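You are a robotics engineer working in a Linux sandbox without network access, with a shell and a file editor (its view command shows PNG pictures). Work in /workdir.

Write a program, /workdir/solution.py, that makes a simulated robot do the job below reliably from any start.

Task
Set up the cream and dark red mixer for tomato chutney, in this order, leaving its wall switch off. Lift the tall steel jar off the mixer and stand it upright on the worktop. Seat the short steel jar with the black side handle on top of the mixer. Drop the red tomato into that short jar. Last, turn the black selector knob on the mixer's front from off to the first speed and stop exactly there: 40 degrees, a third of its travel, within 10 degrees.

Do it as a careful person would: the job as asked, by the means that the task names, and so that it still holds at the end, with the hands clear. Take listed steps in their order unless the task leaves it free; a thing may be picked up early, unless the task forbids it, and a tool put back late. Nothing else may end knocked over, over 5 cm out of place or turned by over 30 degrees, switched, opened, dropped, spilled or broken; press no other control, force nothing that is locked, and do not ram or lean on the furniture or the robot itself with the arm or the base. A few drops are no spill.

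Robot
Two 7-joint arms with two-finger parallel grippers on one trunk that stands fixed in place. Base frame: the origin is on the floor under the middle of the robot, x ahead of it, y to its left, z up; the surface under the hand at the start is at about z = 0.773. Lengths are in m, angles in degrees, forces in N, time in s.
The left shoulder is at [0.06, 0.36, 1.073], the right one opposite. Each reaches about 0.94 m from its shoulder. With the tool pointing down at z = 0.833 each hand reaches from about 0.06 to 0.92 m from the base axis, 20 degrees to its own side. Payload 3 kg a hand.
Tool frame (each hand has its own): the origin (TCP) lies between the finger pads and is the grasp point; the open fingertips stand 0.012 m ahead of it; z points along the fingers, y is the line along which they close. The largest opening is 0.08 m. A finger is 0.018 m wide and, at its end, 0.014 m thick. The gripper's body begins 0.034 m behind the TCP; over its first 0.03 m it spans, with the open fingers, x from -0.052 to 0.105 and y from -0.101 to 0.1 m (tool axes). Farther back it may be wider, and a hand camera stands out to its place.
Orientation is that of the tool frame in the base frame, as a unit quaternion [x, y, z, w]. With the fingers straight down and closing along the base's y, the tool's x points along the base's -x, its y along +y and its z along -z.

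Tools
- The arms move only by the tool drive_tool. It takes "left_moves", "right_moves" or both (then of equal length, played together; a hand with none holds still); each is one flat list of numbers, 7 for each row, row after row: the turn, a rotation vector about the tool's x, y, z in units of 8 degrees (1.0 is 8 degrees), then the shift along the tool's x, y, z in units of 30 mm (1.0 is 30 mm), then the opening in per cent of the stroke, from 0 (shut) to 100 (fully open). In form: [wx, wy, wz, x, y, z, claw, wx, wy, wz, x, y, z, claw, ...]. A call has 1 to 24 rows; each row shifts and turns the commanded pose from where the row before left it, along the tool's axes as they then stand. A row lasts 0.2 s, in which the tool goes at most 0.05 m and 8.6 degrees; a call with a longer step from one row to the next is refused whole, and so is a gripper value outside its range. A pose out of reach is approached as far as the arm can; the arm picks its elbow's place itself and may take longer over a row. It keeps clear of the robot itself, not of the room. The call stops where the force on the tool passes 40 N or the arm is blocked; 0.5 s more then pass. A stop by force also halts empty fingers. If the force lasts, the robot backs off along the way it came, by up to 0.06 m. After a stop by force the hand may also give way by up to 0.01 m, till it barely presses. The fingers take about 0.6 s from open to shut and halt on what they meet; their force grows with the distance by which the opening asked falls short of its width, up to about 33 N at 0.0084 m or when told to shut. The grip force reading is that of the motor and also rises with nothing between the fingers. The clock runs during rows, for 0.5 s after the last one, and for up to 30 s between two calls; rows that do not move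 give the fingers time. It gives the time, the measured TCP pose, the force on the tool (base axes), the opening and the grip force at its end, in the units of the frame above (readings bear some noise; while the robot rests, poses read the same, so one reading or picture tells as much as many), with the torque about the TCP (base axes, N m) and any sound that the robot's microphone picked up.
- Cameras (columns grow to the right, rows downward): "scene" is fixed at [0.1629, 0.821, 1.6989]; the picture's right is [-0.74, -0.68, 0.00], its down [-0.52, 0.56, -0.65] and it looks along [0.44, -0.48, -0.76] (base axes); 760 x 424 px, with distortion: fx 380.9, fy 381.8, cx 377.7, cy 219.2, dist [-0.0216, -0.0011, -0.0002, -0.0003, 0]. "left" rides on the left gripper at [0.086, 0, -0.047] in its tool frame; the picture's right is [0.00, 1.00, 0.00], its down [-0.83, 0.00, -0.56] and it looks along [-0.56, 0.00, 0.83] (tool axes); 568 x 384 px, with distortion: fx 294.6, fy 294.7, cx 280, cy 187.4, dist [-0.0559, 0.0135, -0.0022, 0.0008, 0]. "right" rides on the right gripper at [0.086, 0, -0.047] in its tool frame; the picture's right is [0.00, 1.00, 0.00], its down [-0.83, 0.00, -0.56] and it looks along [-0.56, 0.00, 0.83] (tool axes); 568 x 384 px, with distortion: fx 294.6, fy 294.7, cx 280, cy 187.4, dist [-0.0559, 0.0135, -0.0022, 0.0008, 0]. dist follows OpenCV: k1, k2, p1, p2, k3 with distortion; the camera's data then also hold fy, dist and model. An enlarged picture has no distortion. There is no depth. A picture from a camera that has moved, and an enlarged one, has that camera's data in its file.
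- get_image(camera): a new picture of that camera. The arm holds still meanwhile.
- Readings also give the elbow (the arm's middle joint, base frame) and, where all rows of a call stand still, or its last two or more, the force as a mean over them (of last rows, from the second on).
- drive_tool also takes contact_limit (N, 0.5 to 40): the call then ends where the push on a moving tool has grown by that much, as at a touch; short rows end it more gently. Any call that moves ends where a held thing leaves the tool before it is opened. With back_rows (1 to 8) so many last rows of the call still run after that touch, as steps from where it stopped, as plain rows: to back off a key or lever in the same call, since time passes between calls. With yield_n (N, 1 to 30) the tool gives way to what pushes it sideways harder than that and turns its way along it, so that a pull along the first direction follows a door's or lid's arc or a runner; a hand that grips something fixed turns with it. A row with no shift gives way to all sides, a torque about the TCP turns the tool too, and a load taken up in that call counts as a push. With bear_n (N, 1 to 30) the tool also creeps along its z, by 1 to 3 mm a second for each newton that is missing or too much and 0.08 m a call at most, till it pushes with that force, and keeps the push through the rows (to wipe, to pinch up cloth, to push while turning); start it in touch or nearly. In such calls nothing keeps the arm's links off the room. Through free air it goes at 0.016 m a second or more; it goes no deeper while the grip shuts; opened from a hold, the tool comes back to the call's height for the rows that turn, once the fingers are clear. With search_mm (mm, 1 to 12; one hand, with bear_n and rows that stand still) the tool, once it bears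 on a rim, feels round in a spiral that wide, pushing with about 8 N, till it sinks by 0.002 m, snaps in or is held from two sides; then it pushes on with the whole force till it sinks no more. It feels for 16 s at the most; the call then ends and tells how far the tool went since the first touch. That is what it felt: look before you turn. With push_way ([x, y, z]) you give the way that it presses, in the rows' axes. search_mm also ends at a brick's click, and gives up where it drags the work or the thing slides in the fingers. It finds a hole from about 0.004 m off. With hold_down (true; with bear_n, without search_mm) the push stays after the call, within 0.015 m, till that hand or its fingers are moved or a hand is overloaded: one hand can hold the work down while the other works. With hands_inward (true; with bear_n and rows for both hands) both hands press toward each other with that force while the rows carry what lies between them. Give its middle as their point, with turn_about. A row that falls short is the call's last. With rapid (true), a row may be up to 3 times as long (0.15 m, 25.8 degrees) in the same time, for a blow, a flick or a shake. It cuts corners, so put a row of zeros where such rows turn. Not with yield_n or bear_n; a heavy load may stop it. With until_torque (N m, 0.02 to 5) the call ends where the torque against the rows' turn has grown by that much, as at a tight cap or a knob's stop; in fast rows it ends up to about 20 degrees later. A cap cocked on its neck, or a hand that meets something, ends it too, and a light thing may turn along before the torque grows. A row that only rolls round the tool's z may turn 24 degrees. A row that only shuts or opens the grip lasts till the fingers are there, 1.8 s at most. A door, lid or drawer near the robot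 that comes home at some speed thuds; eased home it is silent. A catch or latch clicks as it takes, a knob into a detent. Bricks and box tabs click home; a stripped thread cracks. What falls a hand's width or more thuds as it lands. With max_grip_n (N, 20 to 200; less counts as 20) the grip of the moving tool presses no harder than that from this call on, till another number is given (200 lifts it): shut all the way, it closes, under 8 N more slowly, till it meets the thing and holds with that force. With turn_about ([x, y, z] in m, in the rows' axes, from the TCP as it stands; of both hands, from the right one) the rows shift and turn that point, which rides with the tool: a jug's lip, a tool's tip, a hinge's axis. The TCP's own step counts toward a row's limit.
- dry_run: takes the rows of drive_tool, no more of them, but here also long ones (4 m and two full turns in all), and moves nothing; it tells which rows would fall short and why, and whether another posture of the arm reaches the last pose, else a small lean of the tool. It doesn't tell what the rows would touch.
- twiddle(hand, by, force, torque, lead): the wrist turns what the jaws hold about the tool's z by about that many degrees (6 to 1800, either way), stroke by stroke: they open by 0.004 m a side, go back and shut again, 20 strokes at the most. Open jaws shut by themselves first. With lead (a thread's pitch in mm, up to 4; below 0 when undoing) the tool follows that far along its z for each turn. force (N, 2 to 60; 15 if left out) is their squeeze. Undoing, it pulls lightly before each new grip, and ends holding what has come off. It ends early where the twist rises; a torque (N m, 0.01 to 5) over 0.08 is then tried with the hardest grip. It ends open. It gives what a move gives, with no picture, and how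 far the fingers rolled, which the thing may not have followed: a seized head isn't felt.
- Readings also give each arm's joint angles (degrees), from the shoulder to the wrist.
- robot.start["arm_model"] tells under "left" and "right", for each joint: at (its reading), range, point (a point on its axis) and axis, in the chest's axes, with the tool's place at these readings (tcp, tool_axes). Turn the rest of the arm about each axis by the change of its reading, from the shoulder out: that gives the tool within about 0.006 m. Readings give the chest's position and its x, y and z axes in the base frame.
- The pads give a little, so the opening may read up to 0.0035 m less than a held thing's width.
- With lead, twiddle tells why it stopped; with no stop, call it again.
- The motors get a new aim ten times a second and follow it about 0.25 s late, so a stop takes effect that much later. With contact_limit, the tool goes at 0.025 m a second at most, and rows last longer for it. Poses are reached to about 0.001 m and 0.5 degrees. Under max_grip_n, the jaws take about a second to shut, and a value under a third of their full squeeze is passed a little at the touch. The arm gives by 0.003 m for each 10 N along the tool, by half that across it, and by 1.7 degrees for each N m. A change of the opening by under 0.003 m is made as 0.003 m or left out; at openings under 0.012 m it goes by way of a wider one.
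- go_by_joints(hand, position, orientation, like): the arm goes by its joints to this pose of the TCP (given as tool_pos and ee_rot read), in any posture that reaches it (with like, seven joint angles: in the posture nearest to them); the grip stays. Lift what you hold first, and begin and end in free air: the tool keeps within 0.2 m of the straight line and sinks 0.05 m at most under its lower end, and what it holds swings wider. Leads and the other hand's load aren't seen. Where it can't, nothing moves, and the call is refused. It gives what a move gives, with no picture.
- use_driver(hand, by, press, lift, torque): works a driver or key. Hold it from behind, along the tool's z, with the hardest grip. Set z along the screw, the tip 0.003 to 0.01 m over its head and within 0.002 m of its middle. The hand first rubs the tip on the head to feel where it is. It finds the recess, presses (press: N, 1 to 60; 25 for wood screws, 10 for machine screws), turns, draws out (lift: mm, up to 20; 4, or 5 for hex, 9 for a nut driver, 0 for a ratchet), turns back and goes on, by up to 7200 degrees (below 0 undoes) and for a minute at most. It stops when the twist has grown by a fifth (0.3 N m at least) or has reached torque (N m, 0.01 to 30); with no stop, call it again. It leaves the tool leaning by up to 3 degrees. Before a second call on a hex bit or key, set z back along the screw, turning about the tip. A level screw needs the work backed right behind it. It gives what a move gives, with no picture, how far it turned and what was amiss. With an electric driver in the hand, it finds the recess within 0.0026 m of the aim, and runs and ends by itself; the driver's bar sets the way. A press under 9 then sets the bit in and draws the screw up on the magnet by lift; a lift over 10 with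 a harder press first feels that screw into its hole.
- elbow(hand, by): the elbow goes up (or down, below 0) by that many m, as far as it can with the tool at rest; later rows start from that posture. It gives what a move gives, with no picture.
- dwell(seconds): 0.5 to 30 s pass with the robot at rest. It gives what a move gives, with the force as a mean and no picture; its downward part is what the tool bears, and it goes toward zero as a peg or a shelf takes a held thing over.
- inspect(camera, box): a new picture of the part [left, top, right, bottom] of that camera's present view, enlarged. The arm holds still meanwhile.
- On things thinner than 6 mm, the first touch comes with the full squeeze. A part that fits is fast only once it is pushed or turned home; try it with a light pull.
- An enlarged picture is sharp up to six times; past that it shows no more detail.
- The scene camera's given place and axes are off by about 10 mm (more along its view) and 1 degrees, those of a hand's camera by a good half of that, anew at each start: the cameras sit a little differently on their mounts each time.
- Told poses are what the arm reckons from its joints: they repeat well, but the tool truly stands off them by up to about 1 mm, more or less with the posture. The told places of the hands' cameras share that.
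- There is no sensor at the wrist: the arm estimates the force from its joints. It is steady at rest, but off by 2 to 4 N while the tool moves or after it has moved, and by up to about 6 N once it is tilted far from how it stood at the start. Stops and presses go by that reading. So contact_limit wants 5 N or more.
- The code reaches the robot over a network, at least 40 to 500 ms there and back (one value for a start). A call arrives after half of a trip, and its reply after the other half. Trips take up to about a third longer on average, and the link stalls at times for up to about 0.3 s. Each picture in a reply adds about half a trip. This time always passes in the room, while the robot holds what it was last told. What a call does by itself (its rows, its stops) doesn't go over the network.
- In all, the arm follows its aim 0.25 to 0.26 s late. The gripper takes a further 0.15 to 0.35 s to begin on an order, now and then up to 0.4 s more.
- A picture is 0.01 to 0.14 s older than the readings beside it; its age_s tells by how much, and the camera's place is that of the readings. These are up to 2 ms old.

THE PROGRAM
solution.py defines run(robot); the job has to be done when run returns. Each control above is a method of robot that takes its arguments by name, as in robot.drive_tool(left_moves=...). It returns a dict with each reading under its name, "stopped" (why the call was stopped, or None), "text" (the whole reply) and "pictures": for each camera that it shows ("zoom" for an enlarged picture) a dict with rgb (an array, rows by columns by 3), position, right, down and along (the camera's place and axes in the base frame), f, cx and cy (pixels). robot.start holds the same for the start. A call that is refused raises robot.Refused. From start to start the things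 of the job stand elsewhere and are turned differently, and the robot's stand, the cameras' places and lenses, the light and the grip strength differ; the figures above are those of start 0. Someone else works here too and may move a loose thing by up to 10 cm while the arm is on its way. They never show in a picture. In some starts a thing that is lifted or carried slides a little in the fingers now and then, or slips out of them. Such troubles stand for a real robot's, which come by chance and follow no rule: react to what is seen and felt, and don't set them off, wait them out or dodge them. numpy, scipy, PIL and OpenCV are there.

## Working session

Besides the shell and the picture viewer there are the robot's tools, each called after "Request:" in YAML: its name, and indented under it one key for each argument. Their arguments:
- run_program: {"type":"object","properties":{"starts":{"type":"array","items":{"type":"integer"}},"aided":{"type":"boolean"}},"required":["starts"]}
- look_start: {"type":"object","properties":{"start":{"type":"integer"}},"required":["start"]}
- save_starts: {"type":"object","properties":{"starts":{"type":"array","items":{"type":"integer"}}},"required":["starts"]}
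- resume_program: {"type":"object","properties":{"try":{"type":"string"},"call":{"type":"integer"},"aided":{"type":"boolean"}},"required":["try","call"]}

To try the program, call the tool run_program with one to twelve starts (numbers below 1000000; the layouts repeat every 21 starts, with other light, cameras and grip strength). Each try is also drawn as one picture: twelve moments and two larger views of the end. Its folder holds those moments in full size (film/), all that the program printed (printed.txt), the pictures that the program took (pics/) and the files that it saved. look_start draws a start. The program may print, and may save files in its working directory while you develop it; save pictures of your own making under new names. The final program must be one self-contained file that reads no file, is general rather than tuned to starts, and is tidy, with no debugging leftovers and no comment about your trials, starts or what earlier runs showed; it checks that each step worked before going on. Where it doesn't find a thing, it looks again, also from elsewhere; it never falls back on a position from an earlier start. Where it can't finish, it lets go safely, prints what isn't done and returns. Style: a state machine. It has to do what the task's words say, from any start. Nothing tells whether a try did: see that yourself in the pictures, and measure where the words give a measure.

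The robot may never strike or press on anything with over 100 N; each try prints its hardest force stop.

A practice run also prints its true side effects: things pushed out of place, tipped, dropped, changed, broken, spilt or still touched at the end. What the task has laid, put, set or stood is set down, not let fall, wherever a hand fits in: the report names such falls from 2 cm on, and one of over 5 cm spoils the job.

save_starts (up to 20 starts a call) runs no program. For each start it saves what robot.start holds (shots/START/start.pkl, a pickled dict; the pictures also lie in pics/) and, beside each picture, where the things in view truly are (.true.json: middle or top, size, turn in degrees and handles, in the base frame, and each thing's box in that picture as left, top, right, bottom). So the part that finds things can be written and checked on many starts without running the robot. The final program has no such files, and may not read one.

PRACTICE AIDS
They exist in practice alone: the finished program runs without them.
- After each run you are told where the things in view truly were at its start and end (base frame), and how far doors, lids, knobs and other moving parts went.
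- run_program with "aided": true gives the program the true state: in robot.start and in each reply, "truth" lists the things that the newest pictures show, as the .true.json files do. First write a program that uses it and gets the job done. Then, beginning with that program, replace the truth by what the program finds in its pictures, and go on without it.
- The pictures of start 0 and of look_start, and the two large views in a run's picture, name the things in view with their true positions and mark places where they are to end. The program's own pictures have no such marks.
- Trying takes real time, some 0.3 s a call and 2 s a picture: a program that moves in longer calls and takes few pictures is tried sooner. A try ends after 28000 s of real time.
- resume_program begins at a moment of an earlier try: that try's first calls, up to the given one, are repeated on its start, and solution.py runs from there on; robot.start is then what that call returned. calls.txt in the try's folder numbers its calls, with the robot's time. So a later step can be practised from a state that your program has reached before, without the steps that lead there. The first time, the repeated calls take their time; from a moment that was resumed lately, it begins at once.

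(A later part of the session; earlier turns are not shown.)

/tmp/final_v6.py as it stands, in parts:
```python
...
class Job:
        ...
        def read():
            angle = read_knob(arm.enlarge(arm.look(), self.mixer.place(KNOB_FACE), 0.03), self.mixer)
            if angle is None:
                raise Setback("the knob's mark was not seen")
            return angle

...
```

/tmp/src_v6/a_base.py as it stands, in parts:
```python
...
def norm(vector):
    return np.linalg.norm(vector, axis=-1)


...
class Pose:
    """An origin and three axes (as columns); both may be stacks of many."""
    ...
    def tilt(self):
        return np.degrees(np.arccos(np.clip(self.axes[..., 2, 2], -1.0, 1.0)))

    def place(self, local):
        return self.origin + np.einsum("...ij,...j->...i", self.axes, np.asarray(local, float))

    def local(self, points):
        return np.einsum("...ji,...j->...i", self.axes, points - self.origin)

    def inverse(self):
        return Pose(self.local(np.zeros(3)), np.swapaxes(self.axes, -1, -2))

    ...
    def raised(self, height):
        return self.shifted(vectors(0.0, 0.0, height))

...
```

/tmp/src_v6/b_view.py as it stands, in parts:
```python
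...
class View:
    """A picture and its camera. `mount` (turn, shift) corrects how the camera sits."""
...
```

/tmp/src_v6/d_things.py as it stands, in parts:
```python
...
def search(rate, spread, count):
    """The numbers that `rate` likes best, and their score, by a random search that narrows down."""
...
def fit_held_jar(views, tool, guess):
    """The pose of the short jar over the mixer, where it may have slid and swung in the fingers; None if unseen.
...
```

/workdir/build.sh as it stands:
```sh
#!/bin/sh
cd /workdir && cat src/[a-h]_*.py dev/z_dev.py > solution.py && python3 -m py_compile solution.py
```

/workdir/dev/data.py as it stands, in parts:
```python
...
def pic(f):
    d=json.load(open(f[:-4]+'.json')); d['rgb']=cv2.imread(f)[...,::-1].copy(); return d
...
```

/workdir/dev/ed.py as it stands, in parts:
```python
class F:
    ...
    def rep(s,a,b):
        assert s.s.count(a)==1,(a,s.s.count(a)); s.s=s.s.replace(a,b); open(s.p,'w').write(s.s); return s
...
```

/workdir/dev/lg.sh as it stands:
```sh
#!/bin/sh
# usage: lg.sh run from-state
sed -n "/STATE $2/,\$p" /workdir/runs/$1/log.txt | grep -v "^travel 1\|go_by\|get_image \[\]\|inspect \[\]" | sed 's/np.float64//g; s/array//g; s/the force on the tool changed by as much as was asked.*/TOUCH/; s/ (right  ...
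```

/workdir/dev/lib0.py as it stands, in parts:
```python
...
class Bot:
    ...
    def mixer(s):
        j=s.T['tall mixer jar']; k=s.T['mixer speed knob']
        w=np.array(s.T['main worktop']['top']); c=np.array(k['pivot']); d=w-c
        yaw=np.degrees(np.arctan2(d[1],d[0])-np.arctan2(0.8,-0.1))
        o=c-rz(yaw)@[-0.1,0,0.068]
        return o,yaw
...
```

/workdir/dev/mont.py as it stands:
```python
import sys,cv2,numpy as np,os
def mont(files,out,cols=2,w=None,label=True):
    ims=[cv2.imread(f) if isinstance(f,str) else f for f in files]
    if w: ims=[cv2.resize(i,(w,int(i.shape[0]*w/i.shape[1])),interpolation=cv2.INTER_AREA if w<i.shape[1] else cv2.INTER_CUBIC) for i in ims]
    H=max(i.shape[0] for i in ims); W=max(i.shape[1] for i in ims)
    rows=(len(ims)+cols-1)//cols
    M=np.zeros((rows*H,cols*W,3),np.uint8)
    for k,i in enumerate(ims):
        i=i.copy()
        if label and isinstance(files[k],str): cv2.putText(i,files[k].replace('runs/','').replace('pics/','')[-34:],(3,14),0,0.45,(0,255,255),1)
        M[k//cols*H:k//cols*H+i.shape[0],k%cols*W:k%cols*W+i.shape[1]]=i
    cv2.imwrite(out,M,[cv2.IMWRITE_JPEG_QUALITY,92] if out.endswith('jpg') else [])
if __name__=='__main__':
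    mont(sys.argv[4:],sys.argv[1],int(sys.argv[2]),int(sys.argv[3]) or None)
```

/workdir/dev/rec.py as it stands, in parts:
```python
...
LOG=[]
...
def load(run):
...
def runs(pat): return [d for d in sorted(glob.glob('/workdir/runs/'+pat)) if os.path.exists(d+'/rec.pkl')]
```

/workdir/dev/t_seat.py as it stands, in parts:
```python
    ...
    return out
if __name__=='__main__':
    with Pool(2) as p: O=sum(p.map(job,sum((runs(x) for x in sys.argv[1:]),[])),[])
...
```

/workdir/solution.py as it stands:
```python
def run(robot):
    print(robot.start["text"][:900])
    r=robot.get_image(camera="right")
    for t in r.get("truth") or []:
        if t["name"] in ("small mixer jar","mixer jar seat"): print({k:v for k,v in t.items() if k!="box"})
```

```bash
cd /workdir; sed -n '/^def fit_standing_jar/,/^def find_handle/p' src/d_things.py | head -90; grep -n "^def " src/d_things.py; ./build.sh; python -c "
from PIL import Image
W=Image.new('RGB',(568*2,384*2))
for i,k in enumerate(['093','096','146','148']): W.paste(Image.open('runs/102_start484/pics/%s_right.png'%k).convert('RGB').resize((568,384)),((i%2)*568,(i//2)*384))
W.save('/tmp/a.png')
"
```

```text
def fit_standing_jar(views, guess, reach, rise=0.0005, tilt=0.3):
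    """The pose of the short jar by its rim, about as far from `guess` as the other figures say; None if unseen."""
    def moved(x):
        swing = turn([1, 0, 0], x[..., 3]) @ turn([0, 1, 0], x[..., 4])
        return guess.turned(swing, guess.place(SHORT_RIM.height * UP)).shifted(x[..., :3])

    def rate(trials, gap):
        return np.mean([rim_match(view, moved(trials), gap) for view in views], 0) - 0.0001 * moved(trials).tilt ** 2

    x, score = search(rate, [reach, reach, rise, tilt, tilt], 6000)
    trace("standing", score, x)
    return moved(x) if score > 0.35 else None


def tipped(edge, heading, tilt):
    """The pose of a jar that is tipped over the `edge` of its foot towards `heading`; here the x axis is uppermost."""
    return Pose(edge, attitude(heading, tilt - 90.0, 180.0)) @ upright([BLACK_FOOT[0].radius, 0.0, 0.0])


def side_match(views, rim, jars, gap):
    """How well each of many poses of a tipped jar has a black foot, then plain steel, and an edge at the rim."""
    border, around = BLACK_FOOT[1].height, level(span(60.0, 20.0))
    heights = np.r_[0.006, border - gap, np.linspace(border + gap, rim.height - gap, 4), rim.height + gap]
    radii = np.interp(heights, [border, border + 0.005, rim.height], [BLACK_FOOT[1].radius, 0.048, rim.radius - 0.002])
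    points = jars[:, None, None].place(radii[:, None, None] * around + heights[:, None, None] * UP)
    scores = []
    for view in views:
        pixels = view.project(points)
        pale = sample(blur(np.log(view.rgb.min(2) + 15.0), 0.6), pixels)
        steps = pale[:, 2] - pale[:, 1], pale[:, 2:6].min(1) - pale[:, :2].max(1), np.abs(pale[:, 5] - pale[:, 6])
        streaky = np.abs(pale[:, [0, 2, 3, 4]] - pale[:, [1, 3, 4, 5]]).mean(1)
        scores.append(((np.tanh(np.divide(steps, 0.5)).mean(0) - streaky) * view.inside(pixels).all(1)).mean(1))
    return np.sort(scores, 0)[-3:].mean(0)


def find_lying_jar(views, rim, around, reach):
    """The pose of the jar with this rim if it lies on the worktop near `around`; else None."""
    tilt = 90.0 - np.degrees((rim.radius - BLACK_FOOT[0].radius) / rim.height)
    x, y, headings = combinations(span(reach[0], 0.015), span(reach[1], 0.015), np.arange(0.0, 360.0, 15.0))
    edges, fits = around.place(vectors(x, y, 0.0)), []
    for k in np.argsort(-side_match(views, rim, tipped(edges, headings, tilt), 0.011))[:5]:
        def jars(changes):
            return tipped(edges[k] + changes * [1.0, 1.0, 0.0], headings[k] + changes[..., 2], tilt)

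        def rate(changes, gap):
            return side_match(views, rim, jars(changes), 0.003 * gap)

        change, score = search(rate, [0.01, 0.01, 8.0], 300)
        fits.append((score, jars(change)))
    score, jar = max(fits, key=lambda fit: fit[0])
    trace("lying", rim.height, score, jar.origin, bearing(jar.axes[:, 2]))
    return jar if score > 0.48 else None


def find_leaning_jar(views, seat):
    """The pose of the tall jar if it leans out of the mixer's seat against the wall; else None."""
    points, tangents = circle(*TALL_RIM)
    upper = np.abs(bearing(points)) < 70.0

    def jars(x):
        return tipped(seat.place(x[..., :3]), seat.heading + x[..., 3], 50.0 + x[..., 4])

    def rate(x, gap):
        rims = [step_across(view.shade, *view.trace(jars(x)[:, None], (points[upper], tangents[upper])), gap)
                for view in views]
        sharp = np.tanh(np.abs(rims) / 0.3).mean((0, 2))
        return side_match(views, TALL_RIM, jars(x), 0.003 * gap) + 0.5 * sharp + 10.0 * np.minimum(x[:, 2], 0.0)

    x, score = search(rate, [0.02, 0.02, 0.005, 25.0, 8.0], 20000)
    trace("leaning", score, x)
    return jars(x) if score > 0.72 else None


def tomato_red(view):
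    """Where a picture shows patches of strong red that are, on the whole, neither orange nor purple."""
    red, green, blue = np.moveaxis(blur(view.rgb, 0.8), -1, 0)
    hue = (green - blue) / (red + 1.0)
    patches, count = ndimage.label((red > 1.55 * np.maximum(green, blue) + 8.0) & (hue > -0.11) & (hue < 0.38))
    totals, sizes = (np.bincount(patches.ravel(), weights, count + 1) for weights in (hue.ravel(), None))
    return (patches > 0) & (totals < 0.3 * sizes)[patches]


def red_balls(view, worktop):
    """For each round red patch of a tomato's size: its middle, and points on its outline."""
    mask = ndimage.binary_opening(ndimage.binary_fill_holes(tomato_red(view)), iterations=2)
    for contour in cv2.findContours(mask.astype(np.uint8), cv2.RETR_EXTERNAL, cv2.CHAIN_APPROX_NONE)[0]:
        rays = view.rays(cv2.convexHull(contour).astype(float))
        axis = unit(np.linalg.lstsq(rays, np.ones(len(rays)), rcond=None)[0])
        distance = (worktop + TOMATO_MIDDLE - view.at[2]) / min(axis[2], -1e-3)
        radii = distance * norm(np.cross(rays, axis)) / TOMATO_RADIUS
18:def find_ring(views, ring, around, reach, step=0.0015, least=0.45):
41:def find_on_mixer(views, ring, mixer):
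59:def find_handle(views, foot):
75:def outline(camera, if_facing, if_averted):
82:def rim_match(view, jars, gap):
96:def past_rim(view, jars, points):
103:def foot_match(view, light, jars, gap):
113:def floor_match(view, jars, gap):
121:def search(rate, spread, count):
133:def fit_held_jar(views, tool, guess):
159:def fit_standing_jar(views, guess, reach, rise=0.0005, tilt=0.3):
173:def tipped(edge, heading, tilt):
178:def side_match(views, rim, jars, gap):
194:def find_lying_jar(views, rim, around, reach):
213:def find_leaning_jar(views, seat):
232:def tomato_red(view):
241:def red_balls(view, worktop):
253:def find_tomato(views, worktop):
262:def tomato_in_jar(view, foot):
269:def read_knob(view, mixer):
```

View /tmp/a.png

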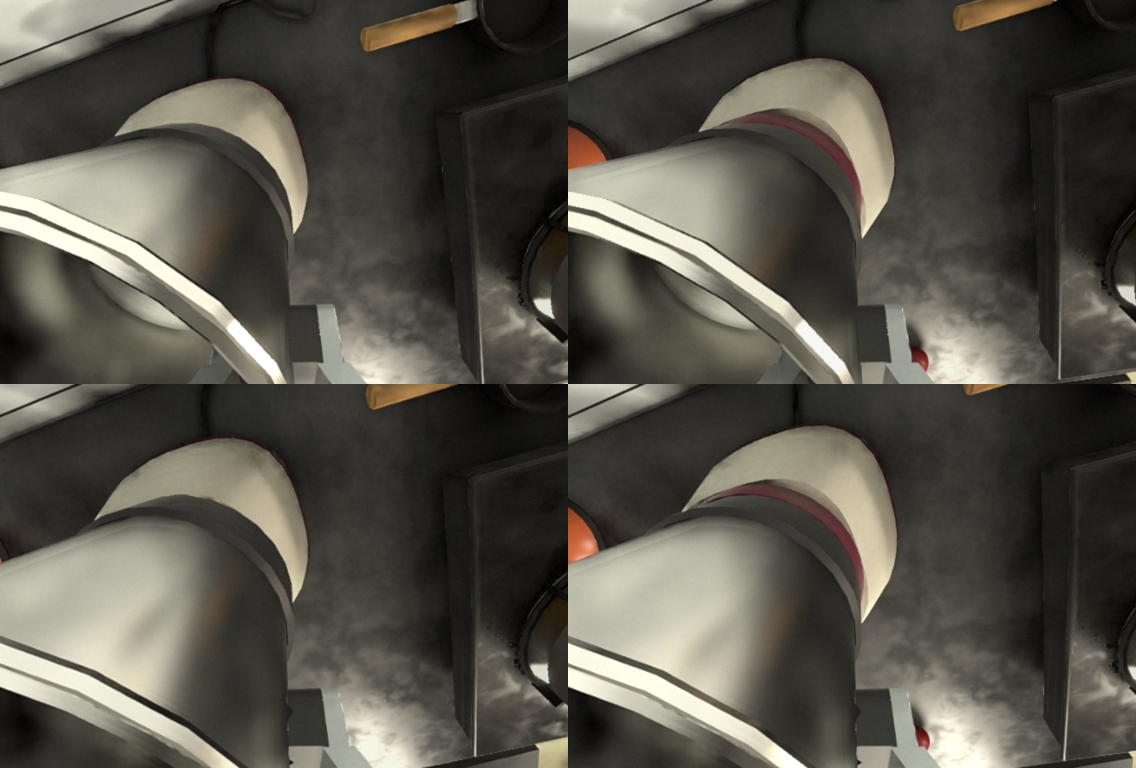

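```bash
cd /workdir; diff -r src /tmp/src_v6 && echo "src = v6"; cp /tmp/final_v6.py solution.py; cmp solution.py runs/102_start483/solution.py && echo "solution.py = the one run in 102"; sed -n 70,158p src/d_things.py; cat runs/102_start484/pics/093_right.json; sed -n '/^class View/,/def trace/p' src/b_view.py | head -50; cat dev/rec.py
```

```text
src = v6
solution.py = the one run in 102
            left, right = np.abs(np.tanh((outer - inner) / 0.15).mean(1))
            score = score + np.sqrt(left * right) + 0.25 * (left + right)
    return headings[score.argmax()]


def outline(camera, if_facing, if_averted):
    """The outline of a band between two rings, as seen from `camera` in the band's own axes."""
    (first, tangents), (second, _) = circle(*if_facing), circle(*if_averted)
    outward = np.cross(tangents, second - first) * (if_averted.height - if_facing.height)
    return np.where((outward * (camera - first)).sum(1, keepdims=True) > 0, first, second), tangents


def rim_match(view, jars, gap):
    """How well each of many poses of the short jar puts its rolled rim on a bright band of the picture."""
    camera = jars.local(view.at).mean(0)
    score = 0.0
    for band, weight in ((RIM_OUTSIDE, -0.55), (RIM_INSIDE, 0.45)):
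        points, tangents = outline(camera, *band)
        shown = view.inside(view.project(jars[:20, None].place(points))).any(0)
        pixels, across = view.trace(jars[:, None], (points[shown], tangents[shown]))
        seen = view.inside(pixels)
        steps = np.tanh(step_across(view.shade, pixels, across, gap) / 0.5)
        score = score + weight * (steps * seen).sum(1) / (seen.sum(1) + 2.0)
    return score


def past_rim(view, jars, points):
    """How far outside the short jar's rim the lines of sight to some of its points pass, for each of many poses."""
    sight = jars.local(view.at)[:, None] - points
    crossing = points + sight * (SHORT_RIM.height - points[:, 2:]) / sight[..., 2:]
    return norm(crossing[..., :2]) - SHORT_RIM.radius


def foot_match(view, light, jars, gap):
    """How well each of many poses of the short jar puts its foot on the border between black and the mixer."""
    camera = jars.local(view.at).mean(0)
    points, tangents = outline(camera, *BLACK_FOOT)
    near = np.abs(wrap(bearing(points) - bearing(camera))) < 45.0
    pixels, across = view.trace(jars[:, None], (points[near], tangents[near]))
    shown = past_rim(view, jars, points[near]) > 0.0005
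    return (shown * np.tanh(step_across(light, pixels, across, gap) / 0.8)).mean(1)


def floor_match(view, jars, gap):
    """How well each of many poses of the short jar puts its inner floor on a disc that is brighter than the wall."""
    edge = circle(*JAR_FLOOR, 36)
    pixels, across = view.trace(jars[:, None], edge)
    shown = past_rim(view, jars, edge[0]) < -0.006
    return (shown * np.tanh(step_across(view.shade, pixels, across, gap) / 0.2)).mean(1)


def search(rate, spread, count):
    """The numbers that `rate` likes best, and their score, by a random search that narrows down."""
    random = np.random.default_rng(0)
    trials = random.normal(0.0, spread, (count, len(spread)))
    for gap in np.geomspace(3.5, 1.3, 16):
        score = rate(trials, gap)
        best = trials[np.argsort(-score)[:60]]
        steps = random.multivariate_normal(0 * best[0], 0.6 * np.cov(best.T) + np.diag(spread) ** 2 / 2000.0, 600)
        trials = np.r_[best, best[random.integers(30, size=len(steps))] + steps]
    return best[:10].mean(0), score.max()


def fit_held_jar(views, tool, guess):
    """The pose of the short jar over the mixer, where it may have slid and swung in the fingers; None if unseen.

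    `tool` goes with the last view. The others only fill in the shadows behind the jar's foot.
    """
    view = views[-1]
    light = np.log(np.clip(np.max([each.rgb[..., 0] + each.red for each in views], 0), 30.0, 140.0))
    across, axis = tool.axes[:, 1], guess.axes[:, 2]
    along = unit(np.cross(across, axis))

    def moved(x):
        swing = turn(across, x[..., 0]) @ turn(along, x[..., 1])
        return guess.shifted(x[..., 2:] @ [axis, along, across]).turned(swing, tool.origin)

    def rate(trials, gap):
        jars = moved(trials)
        wall, lean = norm(jars.local(tool.origin)[:, :2]) - WALL_RADIUS, jars.axes[..., 2] @ across
        strain = (wall / 0.002) ** 2 + (lean / 0.08) ** 2
        base = foot_match(view, light, jars, 1.2 * gap) + floor_match(view, jars, 1.2 * gap)
        return rim_match(view, jars, 2.0 * gap) + base - 0.02 * strain

    x, score = search(rate, [9.0, 3.5, 0.008, 0.005, 0.001], 20000)
    trace("fit", score, rim_match(view, moved(x)[None], 2.6), foot_match(view, light, moved(x)[None], 1.5), floor_match(view, moved(x)[None], 1.5))
    return moved(x) if score > 0.6 else None


{"position": [0.8872, -0.1739, 1.137], "right": [-0.3321, -0.9433, -0.0008], "down": [-0.8913, 0.3135, 0.3275], "along": [-0.3087, 0.1095, -0.9449], "f": 294.6, "cx": 280.0, "cy": 187.4, "fy": 294.7, "dist": [-0.0559, 0.0135, -0.0022, 0.0008, 0], "model": "radial", "age_s": 0.022}class View:
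    """A picture and its camera. `mount` (turn, shift) corrects how the camera sits."""

    def __init__(self, picture, mount):
        self.rgb = np.asarray(picture["rgb"], np.float32)
        self.told_at = np.array(picture["position"], float)
        self.told_axes = np.array([picture[name] for name in ("right", "down", "along")], float)
        self.focal = np.array([picture["f"], picture.get("fy", picture["f"])], float)
        self.middle = np.array([picture["cx"], picture["cy"]], float)
        self.lens = np.array(picture.get("dist", np.zeros(5)), float)
        self.size = np.array(self.rgb.shape[1::-1])
        self.mount = mount
        self.grey = self.rgb.mean(2)
        spread = np.ptp(self.rgb, axis=2) / (self.rgb.max(2) + 1.0)
        neutral = (spread < 0.35) & (self.grey > 25) & (self.grey < 240)
        cast = self.rgb[neutral].mean(0) if neutral.any() else np.ones(3)
        self.rgb = self.rgb * (cast.mean() / cast).astype(np.float32)
        self.red = self.rgb[..., 0] - self.rgb[..., 1]
        self.shade = np.log(self.grey + 15.0)

    def camera(self, mount=None):
        mount = self.mount if mount is None else mount
        axes = Rotation.from_rotvec(mount[:3]).as_matrix() @ self.told_axes
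        return self.told_at + mount[3:] @ self.told_axes, axes

    @property
    def at(self):
        return self.camera()[0]

    def project(self, points, mount=None):
        at, axes = self.camera(mount)
        local = (points - at) @ axes.T
        depth = np.maximum(local[..., 2], 1e-3)
        x, y = np.clip(local[..., 0] / depth, -1.6, 1.6), np.clip(local[..., 1] / depth, -1.6, 1.6)
        k1, k2, p1, p2, k3 = self.lens
        r = x * x + y * y
        radial = 1 + r * (k1 + r * (k2 + r * k3))
        bent = [x * radial + 2 * p1 * x * y + p2 * (r + 2 * x * x),
                y * radial + p1 * (r + 2 * y * y) + 2 * p2 * x * y]
        return self.middle + self.focal * np.stack(bent, -1)

    def rays(self, pixels):
        flat = (np.reshape(pixels, (-1, 1, 2)) - self.middle) / self.focal
        flat = cv2.undistortPoints(flat, np.eye(3), self.lens)[:, 0]
        return unit(np.c_[flat, np.ones(len(flat))] @ self.camera()[1])

    def scale(self, point):
        """Pixels to the metre at a point."""
        at, axes = self.camera()
        return self.focal[0] / max((point - at) @ axes[2], 0.02)
import builtins
LOG=[]
builtins.trace=lambda *a:LOG.append(a)
from data import *
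def load(run):
    run=run if run.startswith('/') else '/workdir/runs/'+run
    R=pickle.load(open(run+'/rec.pkl','rb')); P=pics(run)[-len(R):]; assert len(P)==len(R),(len(P),len(R))
    out=[]
    for i,(r,f) in enumerate(zip(R,P)):
        r=SimpleNamespace(**r); r.i=i; r.file=f; r.run=os.path.basename(run); r.tool=Pose(*r.tool); r.T={t['name']:t for t in r.truth or []}
        r.mixer,_,r.tall,r.short,r.tomato=[None if t is None else Pose(*t) for t in r.things]
        r.plan=r.plan and SimpleNamespace(**{k:Pose(*v) for k,v in r.plan.items()})
        r.view=(lambda r=r:View(dict(r.cam,rgb=cv2.imread(r.file)[...,::-1].copy()),r.mount)); out.append(r)
    return out
def runs(pat): return [d for d in sorted(glob.glob('/workdir/runs/'+pat)) if os.path.exists(d+'/rec.pkl')]
```

```bash
cd /workdir; ./build.sh; cat >> solution.py <<'E'
_seat=Job.seat_short_jar
def seat_short_jar(self):
    try: _seat(self)
    except Setback as e: print("SETBACK", e)
    return None
Job.seat_short_jar=seat_short_jar
E
ls dev; ls runs/*/rec.pkl | wc -l
```

```text
br.sh
data.py
e1.py
e2.py
e3.py
e4.py
e5.py
e6.py
e7.py
e8.py
e8_head.py
e9_head.py
ed.py
final.py
fitdims.py
fitmodel.py
kin.py
lg.sh
lib0.py
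lst.py
mont.py
rec.py
rel.py
replay.py
sum.sh
t_cal.py
t_dims.py
t_err.py
t_fing.py
t_held.py
t_knob.py
t_knobmap.py
t_knobplan.py
t_mark.py
t_mixer.py
t_on.py
t_ortho.py
t_plan.py
t_prof.py
t_relief.py
t_seat.py
t_spot.py
t_sq.py
t_survey.py
t_sweep.py
t_things.py
t_tom.py
t_tommap.py
t_views.py
t_wid.py
tom.sh
z_dev.py
138
```

Request:
run_program:
  starts: [484]
  aided: true

```text
start 484: the program ran to its end; ended at 178 s after 87 calls; force stops 0; side effects: none; picture: runs/105_start484/film.png
truly, at the start (base frame, m): tall mixer jar middle [0.841, -0.077, 1.015], turned -3.0 degrees; main worktop top [0.663, 0.735, 0.77], turned -3.0 degrees; small mixer jar middle [0.481, 0.034, 0.822], turned 24.0 degrees; ripe tomato middle [0.407, -0.101, 0.788], turned 14.0 degrees; mixer speed knob middle [0.705, -0.069, 0.837], turned to 0.0 degrees (shut 0.0, open 120.0); pressure cooker lid middle [0.541, -0.407, 1.065], turned 147.0 degrees; tall mixer jar lid middle [0.817, -0.075, 1.121], turned -3.0 degrees; pressure cooker middle [0.551, -0.413, 0.967], turned 147.0 degrees; puri press lid middle [0.661, 0.407, 0.893], turned to 110.0 degrees (shut 0.0, open 110.0); kadhi ladle middle [0.965, 0.357, 1.244], turned -93.0 degrees; brass pestle middle [0.724, 0.23, 0.857], turned -3.0 degrees; brass mortar middle [0.616, 0.267, 0.812], turned -3.0 degrees; mixer grinder middle [0.817, -0.075, 0.86], turned -93.0 degrees
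truly, at the end (base frame, m): tall mixer jar middle [0.412, 0.283, 0.855], turned 38.0 degrees; main worktop top [0.663, 0.735, 0.77], turned -3.0 degrees; small mixer jar middle [0.83, -0.057, 0.982], turned 53.0 degrees; mixer jar seat top [0.817, -0.075, 0.929], turned -3.0 degrees; mixer speed knob middle [0.705, -0.069, 0.837], turned to 0.0 degrees (shut 0.0, open 120.0); mixer grinder plug middle [0.967, -0.224, 0.944], turned -93.0 degrees; mixer grinder middle [0.817, -0.075, 0.86], turned -93.0 degrees; mixer wall switch middle [0.956, -0.304, 0.949], turned to -11.0 degrees (shut -11.0, open 11.0); mixer grinder cord middle [0.95, -0.179, 0.805]; peppercorn cup middle [0.778, 0.107, 0.807], turned 2.0 degrees; pressure cooker lid middle [0.541, -0.407, 1.065], turned 147.0 degrees; pressure cooker middle [0.551, -0.413, 0.967], turned 147.0 degrees; tempering pan middle [0.889, -0.382, 0.799], turned 87.0 degrees; brass pestle middle [0.724, 0.23, 0.857], turned -3.0 degrees
truly, parts that move: mixer speed knob turns from 0 (shut) to 120 (open) degrees: 0 at the start, 0 to 0 on the way, 0 at the end; puri press lid turns from 0 (shut) to 110 (open) degrees: 110 at the start, 110 to 110 on the way, 110 at the end; mixer wall switch turns from -11 (shut) to 11 (open) degrees: -11 at the start, -11 to -11 on the way, -11 at the end; coconut scraper crank turns from 0 (shut) to 360 (open) degrees: -0.4 at the start, -0.4 to -0.4 on the way, -0.4 at the end; mixer coupler turns from 0 (shut) to 360 (open) degrees: 0 at the start, 0 to 0 on the way, 0 at the end; top ladle drawer slides from 0 (shut) to 430 (open) mm: 0 at the start, 0 to 0 on the way, 0 at the end; middle ladle drawer slides from 0 (shut) to 430 (open) mm: 48 at the start, 48 to 48 on the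 way, 48 at the end
Not done: seat the short jar on the mixer
Not done: drop the tomato into the short jar
Not done: turn the knob to the first speed
```

```bash
cd /workdir; cp /tmp/final_v6.py solution.py; R=$(ls runs | tail -1); echo $R; sh dev/lg.sh $R seat_short_jar 30 170
```

```text
105_start484
STATE seat_short_jar
  drive r t 160.3 [0.8139, -0.1425, 1.0696] F [-2.1, 0.1, -3.0] w 0.0029 g 41.7 q [22, 39, -7, 65, -5, 64, -141] 
  drive r t 161.3 [0.8197, -0.1502, 1.0696] F [-0.7, 0.8, -4.0] w 0.0029 g 42.0 q [22, 40, -7, 64, -5, 64, -142] 
  pic 26 get_image [('small mixer jar', [0.851, -0.087, 1.037], 53.0, 4, None, [0.979, 1.096])]
fit 1.3438 [0.552] [0.7048] [0.102]
held [ 0.0203 -0.032   0.059 ] 2.8806 50.7245 moved [ 0.0001 -0.0054 -0.0015]
  drive r t 163.3 [0.8124, -0.1403, 1.0693] F [-0.4, -0.4, -2.8] w 0.0029 g 42.3 q [22, 37, -6, 69, -4, 60, -141] 
    off [-1.3  0.5  1. ] [-0.2 -0.1 -0.1]
  pic 27 get_image [('small mixer jar', [0.844, -0.077, 1.04], 53.0, 1, None, [0.986, 1.095])]
fit 1.2784 [0.5602] [0.6215] [0.1116]
held [ 0.0146 -0.0195  0.0609] 0.0584 50.7135 moved [-0.0004 -0.     -0.0001]
  drive r t 166.2 [0.7987, -0.1192, 1.0448] F [-1.5, -0.5, -3.4] w 0.0029 g 42.0 q [24, 36, -6, 74, -5, 56, -138] 
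  drive r t 169.4 [0.7985, -0.1202, 1.0107] F [-0.4, -1.3, -1.2] w 0.0029 g 42.0 q [23, 38, -5, 77, -5, 52, -138] ["stopped in row 13: TOUCH
  drive r t 170.1 [0.7983, -0.1202, 1.0127] F [-0.6, 0.4, -3.7] w 0.0029 g 42.0 q [23, 37, -5, 77, -6, 52, -138] 
  drive r t 171.6 [0.798, -0.1204, 1.0108] F [-0.8, -0.1, -2.4] w 0.0029 g 42.2 q [23, 37, -5, 78, -6, 51, -138] ["stopped in row 4: TOUCH
  drive r t 172.5 [0.798, -0.1197, 1.0113] F [-0.5, 0.1, -2.6] w 0.0029 g 42.3 q [23, 37, -5, 77, -6, 52, -138] 
short jar down 0.0029
  pic 28 get_image [('small mixer jar', [0.83, -0.055, 0.983], 53.0, 1, None, [0.929, 1.037])]
fit 1.1686 [0.4938] [0.6155] [0.0977]
held [ 0.0002 -0.0011  0.0053] 0.1342 50.8325 moved [-0.0023 -0.001   0.0019]
  drive r t 175.1 [0.7981, -0.1198, 1.0111] F [-0.2, 0.2, -0.9] w 0.0238 g 0.0 q [23, 37, -5, 77, -6, 52, -138] 
  drive r t 177.0 [0.7977, -0.1199, 1.0408] F [-1.9, -1.3, 0.0] w 0.0238 g 0.0 q [23, 36, -5, 75, -6, 55, -138] 
    off [-1.2  0.1 -1. ] [ 0.1 -0.1  0. ]
  drive r t 178.4 [0.7978, -0.1199, 1.1015] F [-0.6, 1.3, -0.8] w 0.0238 g 0.0 q [22, 35, -4, 68, -6, 63, -139] 
```

```bash
cd /workdir/dev; cat t_held.py; head -20 data.py; cat > /tmp/h484.py <<'E'
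from rec import *
import json
R=load('105_start484'); r=R[26]
v0=r.view()
camtool=r.tool.inverse()@Pose(v0.told_at,v0.told_axes.T)
held=r.plan.grip.inverse()@r.short
views=[]
for k in ('093','096'):
    cam=json.load(open('/workdir/runs/102_start484/pics/%s_right.json'%k)); cam['rgb']=cv2.imread('/workdir/runs/102_start484/pics/%s_right.png'%k)[...,::-1].copy()
    v=View(cam,r.mount); views.append(v)
    tool=Pose(v.told_at,v.told_axes.T)@camtool.inverse(); tool=Pose(tool.origin,Rotation.from_matrix(np.array(tool.axes)).as_matrix())
    jar=fit_held_jar(views,tool,tool@held); print(k,tool.origin.round(4),LOG[-1],((r.mixer.raised(SEAT_HEIGHT)).local(jar.origin)).round(4),jar.tilt.round(1),jar.local(tool.origin).round(4))
    held=tool.inverse()@jar
print((r.short.local(r.plan.grip.origin)).round(4))
E
PYTHONPATH=.:$PYTHONPATH python /tmp/h484.py
```

```text
from rec import *
for run in sum([runs(a) for a in sys.argv[1:]],[]):
    R=[r for r in load(run) if r.state=='seat_short_jar']
    if len(R)<2: continue
    a,r=R[:2]; held=r.plan.grip.inverse()@r.short; T=r.T.get('small mixer jar'); s=''
    for vs in ([r.view()],[a.view(),r.view()]):
        LOG.clear(); j=fit_held_jar(vs,r.tool,r.tool@held)
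        s+=' | %s foot %s tilt %.1f err %s'%(np.hstack(LOG[-1][2:]).round(2),(1000*r.mixer.local(j.origin)).round(1)[:2],j.tilt,((j.place([.0245,0,.0525])-T['centre'])*1000).round(1))
    print(r.run,'true tilt',T['tilt'],s)
import sys,glob,json,os,pickle; sys.path.insert(0,'/workdir/dev')
from kin import layout
from mont import mont
for _f in sorted(glob.glob('/workdir/src/[a-z]_*.py')): exec(compile(open(_f).read(),_f,'exec'))
np.set_printoptions(precision=4,suppress=True,linewidth=200)
def pic(f):
    d=json.load(open(f[:-4]+'.json')); d['rgb']=cv2.imread(f)[...,::-1].copy(); return d
def pics(run): return sorted(glob.glob(run+'/pics/*.png'))
def startof(run): return int(run.rstrip('/').split('start')[-1])
SURVEYS=sorted(glob.glob('/workdir/runs/00[78]_*'))
def draw(view,sets,k=2):
    im=cv2.resize(np.clip(view.rgb,0,255).astype(np.uint8)[...,::-1],None,fx=k,fy=k,interpolation=cv2.INTER_CUBIC)
    for px,c in sets:
        for p in np.reshape(px,(-1,2)): cv2.circle(im,tuple(int(x) for x in np.round(((p+.5)*k-.5)*16)),20,c,-1,cv2.LINE_AA,4)
    return im
def tool_of(v,hand):
    T=v.told_axes.T@np.array([[0,1,0],[-1,0,0],[0,0,1.]])@turn([0,1,0],CAMERA_TILT)
    return Pose(v.told_at-T@({'left':[0.0859,-0.0005,-0.0475],'right':[0.0866,-0.0002,-0.0473]}[hand]),T)
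093 [ 0.82   -0.1505  1.0686] ('fit', np.float64(1.1472605450649755), array([0.37]), array([0.7117], dtype=float32), array([0.0946], dtype=float32)) [ 0.0195 -0.0311  0.0436] 5.6 [-0.0458 -0.0248  0.0916]
096 [ 0.8214 -0.1462  1.0813] ('fit', np.float64(1.0810820069727918), array([0.3758]), array([0.645], dtype=float32), array([0.0869], dtype=float32)) [ 0.016  -0.0188  0.0599] 0.1 [-0.0459 -0.0248  0.0916]
[-0.047  -0.0171  0.0792]
```

```bash
cd /workdir/dev; cmp ../solution.py /tmp/final_v6.py && echo "solution = v6"; cat > /tmp/hfit.py <<'E'
from rec import *
import json, re
src=open('/workdir/src/d_things.py').read()
body=src[src.index('def fit_held_jar'):src.index('def fit_standing_jar')]
def variant(a,b):
    assert a in body
    g=dict(fit_held_jar.__globals__); exec(body.replace(a,b),g); return g['fit_held_jar']
V={'old':fit_held_jar,
   'two':variant("x, score = search(rate, [9.0, 3.5, 0.008, 0.005, 0.001], 20000)","x, score = max((search(rate, [9.0, 3.5, slide, 0.005, 0.001], 20000) for slide in (0.002, 0.008)), key=lambda fit: fit[1])")}
if __name__=='__main__':
  R=load('105_start484'); r=R[26]
  v0=r.view(); camtool=r.tool.inverse()@Pose(v0.told_at,v0.told_axes.T)
  for name,fit in V.items():
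    held=r.plan.grip.inverse()@r.short; views=[]
    for k in ('093','096'):
        v=View(pic('/workdir/runs/102_start484/pics/%s_right.png'%k),r.mount); views.append(v)
        tool=Pose(v.told_at,v.told_axes.T)@camtool.inverse(); tool=Pose(tool.origin,Rotation.from_matrix(np.array(tool.axes)).as_matrix())
        jar=fit(views,tool,tool@held); print(name,k,np.hstack(LOG[-1][1:]).round(2),jar.tilt.round(1),jar.local(tool.origin).round(4))
        held=tool.inverse()@jar
E
time PYTHONPATH=.:$PYTHONPATH python /tmp/hfit.py
```

```text
solution = v6
old 093 [1.15 0.37 0.71 0.09] 5.6 [-0.0458 -0.0248  0.0916]
old 096 [1.08 0.38 0.65 0.09] 0.1 [-0.0459 -0.0248  0.0916]
two 093 [1.35 0.56 0.72 0.1 ] 2.7 [-0.0457 -0.0153  0.0775]
two 096 [1.27 0.56 0.62 0.1 ] 4.6 [-0.0457 -0.0154  0.0777]
real	0m7.456s
user	0m6.583s
sys	0m0.444s
```

```bash
cd /workdir/dev; cat > /tmp/hall.py <<'E'
import sys; sys.path.insert(0,'/tmp')
from hfit import *
part=int(sys.argv[1]); n=0; errs=[]
for run in runs('*')[part::2]:
    try: R=[r for r in load(run) if r.state=='seat_short_jar']
    except Exception as e: continue
    if len(R)<2 or R[0].plan is None or R[0].short is None: continue
    a,b=R[:2]; held=a.plan.grip.inverse()@a.short
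    for r,vs in ((a,[a.view()]),(b,[a.view(),b.view()])):
        out=[]; T=r.T.get('small mixer jar')
        for name,fit in V.items():
            j=fit(vs,r.tool,r.tool@held); out.append((j,float(LOG[-1][1])))
        n+=1
        e=[None if (j is None or not T) else ((j.place([.0245,0,.0525])-T['centre'])*1000).round(1) for j,_ in out]
        if e[0] is not None and e[1] is not None: errs.append([norm(x) for x in e])
        (j0,s0),(j1,s1)=out
        if (j0 is None)!=(j1 is None) or (j0 is not None and norm(j0.origin-j1.origin)>0.002):
            print(r.run,r.i,round(s0,2),round(s1,2),'differ',None if j0 is None or j1 is None else (1000*(j1.origin-j0.origin)).round(1),'err',e,flush=True)
errs=np.array(errs); print('n',n,'with truth',len(errs),'median',np.median(errs,0),'p95',np.percentile(errs,95,axis=0))
E
export PYTHONPATH=.:$PYTHONPATH OMP_NUM_THREADS=1; (timeout 560 python /tmp/hall.py 0 > /tmp/h0.txt 2>&1 &  timeout 560 python /tmp/hall.py 1 > /tmp/h1.txt 2>&1; wait); cat /tmp/h0.txt /tmp/h1.txt | sed 's/array//g' | cut -c1-170
```

```text
105_start484 27 1.02 1.28 differ [ 1.  -1.9 14.7] err [([ -2.6,   4.4, -11.4]), ([1.6, 0.5, 3.2])]
n 106 with truth 68 median [3.8591 3.7423] p95 [6.7082 6.6525]
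033_start16 26 0.93 1.03 differ [ 1.6 -3.9  3.3] err [([-0.5,  1.2,  2.8]), ([ 1. , -1.8,  5.9])]
051_start92 27 1.11 1.29 differ [ 1.5  1.9 12.8] err [([ -4. ,  -2.2, -10. ]), ([0.2, 0.7, 4.2])]
062_start333 27 1.18 1.52 differ [ 0.8 -1.7 14.4] err [None, None]
n 102 with truth 72 median [4.2214 4.2373] p95 [6.2235 6.102 ]
```

```bash
cd /workdir/dev; python - <<'E'
from ed import F
F('d_things.py').rep('''    x, score = search(rate, [9.0, 3.5, 0.008, 0.005, 0.001], 20000)
''','''    fits = [search(rate, [9.0, 3.5, slide, 0.005, 0.001], 20000) for slide in (0.002, 0.008)]
    x, score = max(fits, key=lambda fit: fit[1])
''')
E
cd ..; python dev/final.py /workdir/solution.py; python -m py_compile solution.py; cp solution.py /tmp/final_v7.py; rm -rf /tmp/src_v7; cp -r src /tmp/src_v7; diff /tmp/final_v6.py solution.py; grep -n -i "debug\|truth\|pickle\|open(\|todo\|print(" solution.py; grep -n "#" solution.py | grep -v "# --" | cut -c1-140
```

```text
605c605,606
<     x, score = search(rate, [9.0, 3.5, 0.008, 0.005, 0.001], 20000)
---
>     fits = [search(rate, [9.0, 3.5, slide, 0.005, 0.001], 20000) for slide in (0.002, 0.008)]
>     x, score = max(fits, key=lambda fit: fit[1])
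1227:                print("Setback in %s: %s" % (state.__name__, setback))
1234:                print("Not done: " + step)
347:# Its pose has the origin at its foot and the x axis from its front to its back.
456:# A jar's pose has the origin at its foot and the x axis towards its handle.
786:# Things of known shape as upright cylinders: x in the thing's own axes, radius, height.
794:# Boxes in the mixer's axes that the arms keep out of, since the survey may miss what is thin, dark or overhead.
859:# Balls that cover the hand in the tool's axes: x, y, z, radius, the clearance wanted, the way that the jaws move it.
1144:    # Over the seat the jar waits a little aside, so that its black foot shows against the mixer.
```

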